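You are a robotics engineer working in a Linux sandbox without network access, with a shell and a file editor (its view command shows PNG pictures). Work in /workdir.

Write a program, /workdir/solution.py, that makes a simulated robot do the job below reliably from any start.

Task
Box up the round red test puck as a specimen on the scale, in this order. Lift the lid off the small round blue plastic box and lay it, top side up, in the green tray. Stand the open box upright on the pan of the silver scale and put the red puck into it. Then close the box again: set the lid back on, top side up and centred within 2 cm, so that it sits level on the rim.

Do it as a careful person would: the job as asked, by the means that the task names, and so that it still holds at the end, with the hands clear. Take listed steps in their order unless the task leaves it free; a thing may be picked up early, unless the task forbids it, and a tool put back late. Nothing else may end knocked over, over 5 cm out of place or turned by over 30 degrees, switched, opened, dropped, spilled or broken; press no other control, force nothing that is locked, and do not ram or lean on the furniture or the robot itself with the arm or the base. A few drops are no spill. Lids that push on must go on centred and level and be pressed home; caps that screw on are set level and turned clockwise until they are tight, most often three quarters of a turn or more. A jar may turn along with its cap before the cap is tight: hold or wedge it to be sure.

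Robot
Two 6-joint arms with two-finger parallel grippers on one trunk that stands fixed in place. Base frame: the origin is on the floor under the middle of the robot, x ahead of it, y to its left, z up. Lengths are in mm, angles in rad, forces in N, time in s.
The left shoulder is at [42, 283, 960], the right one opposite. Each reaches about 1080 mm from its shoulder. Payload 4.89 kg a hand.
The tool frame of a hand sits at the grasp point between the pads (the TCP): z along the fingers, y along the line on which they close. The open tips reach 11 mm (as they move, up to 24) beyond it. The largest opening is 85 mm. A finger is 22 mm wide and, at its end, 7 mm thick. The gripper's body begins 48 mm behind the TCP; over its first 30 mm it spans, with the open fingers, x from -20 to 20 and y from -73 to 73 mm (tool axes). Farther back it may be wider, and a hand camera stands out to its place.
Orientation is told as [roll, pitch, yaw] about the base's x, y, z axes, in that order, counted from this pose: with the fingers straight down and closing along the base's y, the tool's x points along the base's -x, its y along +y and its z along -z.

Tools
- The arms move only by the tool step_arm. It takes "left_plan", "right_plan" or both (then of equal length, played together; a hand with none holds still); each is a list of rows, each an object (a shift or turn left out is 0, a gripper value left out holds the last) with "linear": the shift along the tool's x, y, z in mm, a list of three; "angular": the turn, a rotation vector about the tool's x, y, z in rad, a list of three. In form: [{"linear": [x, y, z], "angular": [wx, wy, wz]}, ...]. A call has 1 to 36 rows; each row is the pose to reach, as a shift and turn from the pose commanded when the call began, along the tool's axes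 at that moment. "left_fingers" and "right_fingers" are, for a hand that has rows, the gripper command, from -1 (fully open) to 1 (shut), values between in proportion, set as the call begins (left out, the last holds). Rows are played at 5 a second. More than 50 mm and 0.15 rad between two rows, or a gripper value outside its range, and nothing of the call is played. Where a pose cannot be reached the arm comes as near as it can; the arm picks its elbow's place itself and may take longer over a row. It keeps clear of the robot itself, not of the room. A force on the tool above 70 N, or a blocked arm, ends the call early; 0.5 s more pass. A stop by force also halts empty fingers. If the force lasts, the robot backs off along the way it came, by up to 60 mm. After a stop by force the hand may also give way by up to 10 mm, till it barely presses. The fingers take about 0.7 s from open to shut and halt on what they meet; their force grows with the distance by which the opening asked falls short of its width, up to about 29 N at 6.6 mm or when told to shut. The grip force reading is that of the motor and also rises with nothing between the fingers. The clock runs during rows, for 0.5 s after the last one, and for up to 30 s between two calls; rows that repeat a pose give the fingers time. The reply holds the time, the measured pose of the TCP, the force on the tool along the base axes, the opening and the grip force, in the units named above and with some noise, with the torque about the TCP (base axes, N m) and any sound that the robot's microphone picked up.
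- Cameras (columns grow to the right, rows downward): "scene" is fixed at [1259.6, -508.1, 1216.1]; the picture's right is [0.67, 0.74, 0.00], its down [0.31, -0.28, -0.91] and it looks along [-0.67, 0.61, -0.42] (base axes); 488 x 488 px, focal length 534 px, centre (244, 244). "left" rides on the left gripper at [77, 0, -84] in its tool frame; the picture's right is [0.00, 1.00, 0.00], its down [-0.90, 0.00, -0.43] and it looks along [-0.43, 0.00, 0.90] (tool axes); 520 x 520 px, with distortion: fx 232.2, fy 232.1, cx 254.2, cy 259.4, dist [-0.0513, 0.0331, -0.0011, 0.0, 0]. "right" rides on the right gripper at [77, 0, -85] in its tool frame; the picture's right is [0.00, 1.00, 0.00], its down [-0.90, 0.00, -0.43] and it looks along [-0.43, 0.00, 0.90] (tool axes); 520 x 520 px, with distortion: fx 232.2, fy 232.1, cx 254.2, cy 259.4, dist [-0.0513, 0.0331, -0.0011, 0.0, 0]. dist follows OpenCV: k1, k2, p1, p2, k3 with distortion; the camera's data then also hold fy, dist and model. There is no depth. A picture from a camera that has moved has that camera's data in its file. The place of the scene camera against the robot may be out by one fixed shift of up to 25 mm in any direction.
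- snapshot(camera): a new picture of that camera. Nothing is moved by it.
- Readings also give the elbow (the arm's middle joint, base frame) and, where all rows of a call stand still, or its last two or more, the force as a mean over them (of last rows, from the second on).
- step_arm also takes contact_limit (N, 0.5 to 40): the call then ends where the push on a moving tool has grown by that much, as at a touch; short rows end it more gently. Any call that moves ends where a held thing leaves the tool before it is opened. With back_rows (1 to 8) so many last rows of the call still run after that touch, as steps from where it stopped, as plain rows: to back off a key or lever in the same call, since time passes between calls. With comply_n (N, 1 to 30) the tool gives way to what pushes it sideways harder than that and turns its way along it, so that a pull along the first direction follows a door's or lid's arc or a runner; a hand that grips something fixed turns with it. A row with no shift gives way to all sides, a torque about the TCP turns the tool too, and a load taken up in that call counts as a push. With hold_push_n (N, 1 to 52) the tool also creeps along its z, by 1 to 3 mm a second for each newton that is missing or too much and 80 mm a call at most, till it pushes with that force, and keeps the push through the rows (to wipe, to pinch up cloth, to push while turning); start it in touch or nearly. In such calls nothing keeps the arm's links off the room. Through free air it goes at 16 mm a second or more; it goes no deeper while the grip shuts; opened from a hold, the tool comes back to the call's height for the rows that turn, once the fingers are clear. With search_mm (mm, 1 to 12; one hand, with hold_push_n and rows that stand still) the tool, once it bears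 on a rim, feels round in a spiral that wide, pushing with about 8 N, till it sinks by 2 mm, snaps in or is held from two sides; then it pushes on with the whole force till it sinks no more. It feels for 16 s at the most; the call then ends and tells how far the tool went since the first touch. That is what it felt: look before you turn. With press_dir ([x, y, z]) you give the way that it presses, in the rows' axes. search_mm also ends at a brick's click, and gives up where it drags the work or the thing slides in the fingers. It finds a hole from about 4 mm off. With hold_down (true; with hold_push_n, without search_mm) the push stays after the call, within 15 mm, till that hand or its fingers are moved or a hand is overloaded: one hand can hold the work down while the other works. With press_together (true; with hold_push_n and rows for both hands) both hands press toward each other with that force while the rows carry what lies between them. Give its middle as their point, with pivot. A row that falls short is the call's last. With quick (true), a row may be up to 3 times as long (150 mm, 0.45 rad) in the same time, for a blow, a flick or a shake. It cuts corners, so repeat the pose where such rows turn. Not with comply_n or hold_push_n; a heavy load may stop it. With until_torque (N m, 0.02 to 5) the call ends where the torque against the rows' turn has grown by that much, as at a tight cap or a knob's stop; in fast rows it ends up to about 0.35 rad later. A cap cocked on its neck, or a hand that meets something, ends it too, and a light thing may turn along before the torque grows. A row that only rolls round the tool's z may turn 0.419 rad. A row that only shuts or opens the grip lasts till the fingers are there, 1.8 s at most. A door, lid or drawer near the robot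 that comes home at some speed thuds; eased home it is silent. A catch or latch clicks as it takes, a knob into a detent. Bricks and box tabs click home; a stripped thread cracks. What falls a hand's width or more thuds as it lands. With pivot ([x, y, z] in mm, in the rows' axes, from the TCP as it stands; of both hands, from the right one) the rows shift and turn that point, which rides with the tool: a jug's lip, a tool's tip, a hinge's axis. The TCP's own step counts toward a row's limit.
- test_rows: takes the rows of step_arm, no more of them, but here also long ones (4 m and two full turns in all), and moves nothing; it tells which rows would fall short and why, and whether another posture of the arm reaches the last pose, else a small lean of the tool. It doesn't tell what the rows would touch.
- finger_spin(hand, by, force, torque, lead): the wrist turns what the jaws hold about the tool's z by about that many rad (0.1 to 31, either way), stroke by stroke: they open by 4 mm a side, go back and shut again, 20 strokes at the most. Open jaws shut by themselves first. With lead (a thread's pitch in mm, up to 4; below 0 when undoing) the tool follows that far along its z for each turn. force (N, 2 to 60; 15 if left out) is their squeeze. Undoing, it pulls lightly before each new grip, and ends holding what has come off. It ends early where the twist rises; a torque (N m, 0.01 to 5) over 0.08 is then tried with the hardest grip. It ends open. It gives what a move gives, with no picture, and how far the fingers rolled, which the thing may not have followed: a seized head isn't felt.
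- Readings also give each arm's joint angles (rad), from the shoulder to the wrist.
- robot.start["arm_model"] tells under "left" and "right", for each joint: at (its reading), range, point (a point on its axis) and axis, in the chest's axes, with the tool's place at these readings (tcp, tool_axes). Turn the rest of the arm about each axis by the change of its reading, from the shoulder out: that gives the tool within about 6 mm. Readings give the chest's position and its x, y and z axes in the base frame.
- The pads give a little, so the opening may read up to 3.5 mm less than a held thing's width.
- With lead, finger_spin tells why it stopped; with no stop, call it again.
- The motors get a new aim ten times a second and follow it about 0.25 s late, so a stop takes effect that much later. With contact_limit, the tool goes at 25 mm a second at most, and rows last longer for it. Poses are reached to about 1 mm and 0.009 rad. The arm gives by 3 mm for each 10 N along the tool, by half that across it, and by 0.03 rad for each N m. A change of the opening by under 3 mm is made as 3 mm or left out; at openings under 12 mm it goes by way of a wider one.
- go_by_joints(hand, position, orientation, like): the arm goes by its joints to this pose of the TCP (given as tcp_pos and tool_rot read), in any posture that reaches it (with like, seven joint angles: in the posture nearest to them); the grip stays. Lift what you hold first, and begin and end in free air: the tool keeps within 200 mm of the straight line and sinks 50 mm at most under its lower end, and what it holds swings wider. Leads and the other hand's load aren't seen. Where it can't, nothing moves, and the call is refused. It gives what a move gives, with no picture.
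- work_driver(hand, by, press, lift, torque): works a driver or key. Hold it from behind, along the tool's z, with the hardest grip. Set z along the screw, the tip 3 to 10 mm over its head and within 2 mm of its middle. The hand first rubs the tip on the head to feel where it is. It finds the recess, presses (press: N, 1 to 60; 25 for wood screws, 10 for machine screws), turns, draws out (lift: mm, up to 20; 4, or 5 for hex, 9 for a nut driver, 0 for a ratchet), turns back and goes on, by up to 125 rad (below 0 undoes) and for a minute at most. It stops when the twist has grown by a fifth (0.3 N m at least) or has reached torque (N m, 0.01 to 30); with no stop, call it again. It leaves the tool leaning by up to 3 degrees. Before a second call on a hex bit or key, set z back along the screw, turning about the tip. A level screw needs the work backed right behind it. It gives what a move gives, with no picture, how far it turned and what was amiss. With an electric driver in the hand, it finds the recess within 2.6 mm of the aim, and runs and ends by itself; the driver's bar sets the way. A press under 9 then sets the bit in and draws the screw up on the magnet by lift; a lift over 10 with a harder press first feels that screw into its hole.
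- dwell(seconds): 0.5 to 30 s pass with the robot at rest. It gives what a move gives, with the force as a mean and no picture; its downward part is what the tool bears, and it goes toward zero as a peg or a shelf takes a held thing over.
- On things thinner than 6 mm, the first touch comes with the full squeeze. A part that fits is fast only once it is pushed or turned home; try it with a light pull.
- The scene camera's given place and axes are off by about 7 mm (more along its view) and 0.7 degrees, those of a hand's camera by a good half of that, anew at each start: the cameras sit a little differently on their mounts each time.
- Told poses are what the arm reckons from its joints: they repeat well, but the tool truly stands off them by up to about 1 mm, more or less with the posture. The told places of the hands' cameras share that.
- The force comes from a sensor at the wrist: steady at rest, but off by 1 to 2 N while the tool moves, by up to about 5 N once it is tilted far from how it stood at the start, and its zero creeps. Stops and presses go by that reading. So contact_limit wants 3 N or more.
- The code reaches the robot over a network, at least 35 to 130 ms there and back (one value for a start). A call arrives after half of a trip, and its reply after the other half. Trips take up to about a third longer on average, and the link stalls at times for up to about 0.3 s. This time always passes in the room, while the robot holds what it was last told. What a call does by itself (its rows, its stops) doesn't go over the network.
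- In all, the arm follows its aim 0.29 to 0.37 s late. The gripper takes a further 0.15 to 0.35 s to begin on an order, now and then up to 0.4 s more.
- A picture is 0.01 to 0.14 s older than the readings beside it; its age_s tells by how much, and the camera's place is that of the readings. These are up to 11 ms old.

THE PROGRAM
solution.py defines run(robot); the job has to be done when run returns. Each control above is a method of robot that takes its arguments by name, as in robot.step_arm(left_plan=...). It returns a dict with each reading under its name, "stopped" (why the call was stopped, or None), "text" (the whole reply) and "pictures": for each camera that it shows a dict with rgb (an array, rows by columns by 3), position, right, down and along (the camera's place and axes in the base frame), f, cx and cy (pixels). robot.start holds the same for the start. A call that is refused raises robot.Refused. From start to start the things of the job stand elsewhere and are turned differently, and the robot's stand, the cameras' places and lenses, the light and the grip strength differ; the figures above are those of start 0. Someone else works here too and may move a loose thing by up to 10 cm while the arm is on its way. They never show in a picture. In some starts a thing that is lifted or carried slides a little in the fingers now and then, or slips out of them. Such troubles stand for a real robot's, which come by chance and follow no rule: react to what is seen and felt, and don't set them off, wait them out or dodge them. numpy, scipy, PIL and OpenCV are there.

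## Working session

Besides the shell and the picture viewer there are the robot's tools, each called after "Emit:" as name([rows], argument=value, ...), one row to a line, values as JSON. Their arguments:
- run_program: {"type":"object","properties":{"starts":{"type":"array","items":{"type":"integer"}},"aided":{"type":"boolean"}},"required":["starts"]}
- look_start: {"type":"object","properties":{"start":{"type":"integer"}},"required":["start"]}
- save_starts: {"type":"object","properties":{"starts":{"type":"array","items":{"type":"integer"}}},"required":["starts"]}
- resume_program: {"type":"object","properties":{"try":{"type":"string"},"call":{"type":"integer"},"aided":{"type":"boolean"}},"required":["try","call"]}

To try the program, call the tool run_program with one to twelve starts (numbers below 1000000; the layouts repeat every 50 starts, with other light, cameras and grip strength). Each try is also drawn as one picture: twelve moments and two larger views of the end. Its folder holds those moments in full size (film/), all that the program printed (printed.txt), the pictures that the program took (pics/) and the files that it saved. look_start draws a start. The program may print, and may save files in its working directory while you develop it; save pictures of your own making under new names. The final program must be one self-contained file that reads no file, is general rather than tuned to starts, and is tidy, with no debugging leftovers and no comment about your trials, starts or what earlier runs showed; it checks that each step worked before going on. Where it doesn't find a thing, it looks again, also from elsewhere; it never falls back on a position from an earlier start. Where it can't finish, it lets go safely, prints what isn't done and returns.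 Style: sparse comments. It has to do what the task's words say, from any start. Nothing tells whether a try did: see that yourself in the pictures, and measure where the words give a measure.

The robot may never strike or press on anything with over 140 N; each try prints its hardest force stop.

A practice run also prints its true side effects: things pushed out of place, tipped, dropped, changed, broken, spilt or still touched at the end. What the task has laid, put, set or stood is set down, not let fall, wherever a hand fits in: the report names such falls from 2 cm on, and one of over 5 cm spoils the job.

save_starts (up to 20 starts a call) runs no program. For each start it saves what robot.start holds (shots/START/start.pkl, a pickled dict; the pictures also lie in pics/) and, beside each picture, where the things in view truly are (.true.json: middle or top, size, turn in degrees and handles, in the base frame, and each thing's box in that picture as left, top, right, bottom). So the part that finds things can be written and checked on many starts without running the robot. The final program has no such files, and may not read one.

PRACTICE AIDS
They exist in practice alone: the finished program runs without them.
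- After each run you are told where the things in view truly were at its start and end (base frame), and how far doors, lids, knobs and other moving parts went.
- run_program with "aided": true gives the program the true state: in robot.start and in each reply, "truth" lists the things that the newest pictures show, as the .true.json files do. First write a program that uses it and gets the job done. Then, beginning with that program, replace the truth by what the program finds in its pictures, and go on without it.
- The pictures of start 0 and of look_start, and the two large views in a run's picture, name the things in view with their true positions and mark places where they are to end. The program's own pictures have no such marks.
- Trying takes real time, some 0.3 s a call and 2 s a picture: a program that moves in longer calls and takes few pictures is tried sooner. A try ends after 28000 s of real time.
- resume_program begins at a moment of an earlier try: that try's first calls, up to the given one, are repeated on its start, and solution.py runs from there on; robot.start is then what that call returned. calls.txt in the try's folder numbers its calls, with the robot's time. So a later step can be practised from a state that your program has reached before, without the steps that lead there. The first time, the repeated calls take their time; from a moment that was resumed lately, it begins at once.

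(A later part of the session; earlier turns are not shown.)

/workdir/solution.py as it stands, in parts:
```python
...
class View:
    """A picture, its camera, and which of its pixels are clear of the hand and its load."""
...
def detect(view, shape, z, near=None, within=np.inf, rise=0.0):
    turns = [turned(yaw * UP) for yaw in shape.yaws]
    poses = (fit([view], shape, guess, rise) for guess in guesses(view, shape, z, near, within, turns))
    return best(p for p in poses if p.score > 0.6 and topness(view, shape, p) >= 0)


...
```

View /workdir/verify_final.png

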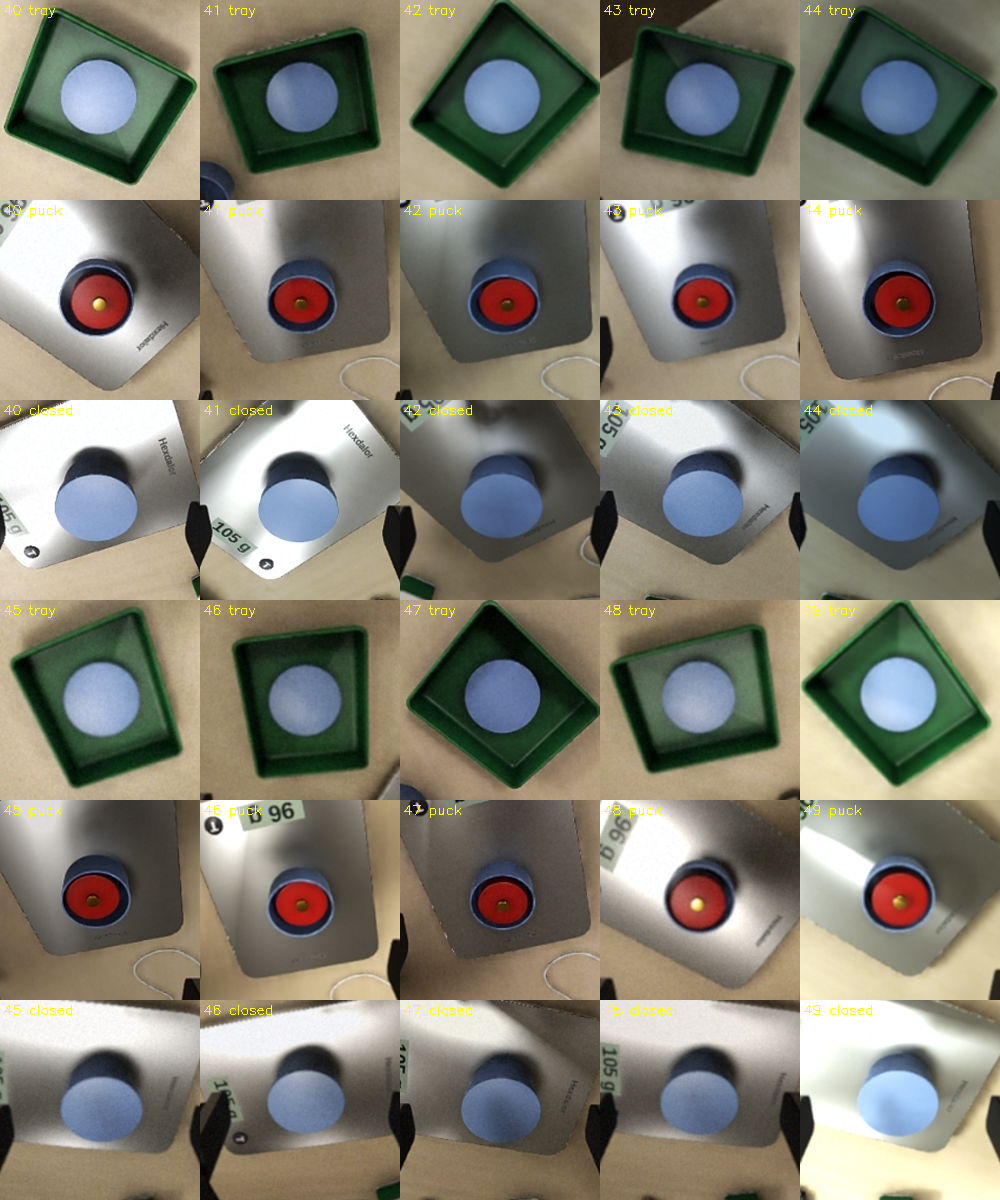

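```bash
cd /workdir && cat > verify2.py <<'EOF'
import glob, json, numpy as np
from PIL import Image
import solution as S
def load(p):
    d = json.load(open(p[:-4] + '.json')); d['rgb'] = np.array(Image.open(p).convert('RGB')); return d
for s, start, lo, hi in ((40, (757, -21), 39, 75), (43, (757, -92), 38, 75), (47, (757, -92), 38, 74)):
    out = []
    for p in sorted(glob.glob(f'runs/017_start{s}/pics/*.png')):
        n = int(p.split('/')[-1][:3])
        if lo <= n < hi and 'scene' not in p:
            pose = S.detect(S.View(load(p)), S.BOX, 760., np.array([*start, 760.]), 130)
            if pose and pose.score > 0.75: out.append((n, pose.at[:2].round().astype(int).tolist()))
    print(s, 'true start', start, out)
EOF
python3 verify2.py; md5sum solution.py runs/017_start49/solution.py
```

```text
40 true start (757, -21) [(39, [762, -34]), (41, [754, -31]), (44, [755, -26]), (52, [828, -85]), (54, [828, -84])]
43 true start (757, -92) [(38, [755, -90]), (41, [755, -87]), (45, [754, -89]), (48, [694, -79]), (51, [690, -78]), (54, [693, -79]), (56, [693, -79]), (60, [694, -80])]
47 true start (757, -92) [(41, [753, -92]), (45, [761, -93]), (48, [772, -38]), (51, [772, -36]), (54, [773, -39]), (56, [772, -39]), (60, [772, -40])]
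e4193aa22373c8c76c68aa3dca9ff3d5  solution.py
e4193aa22373c8c76c68aa3dca9ff3d5  runs/017_start49/solution.py
```

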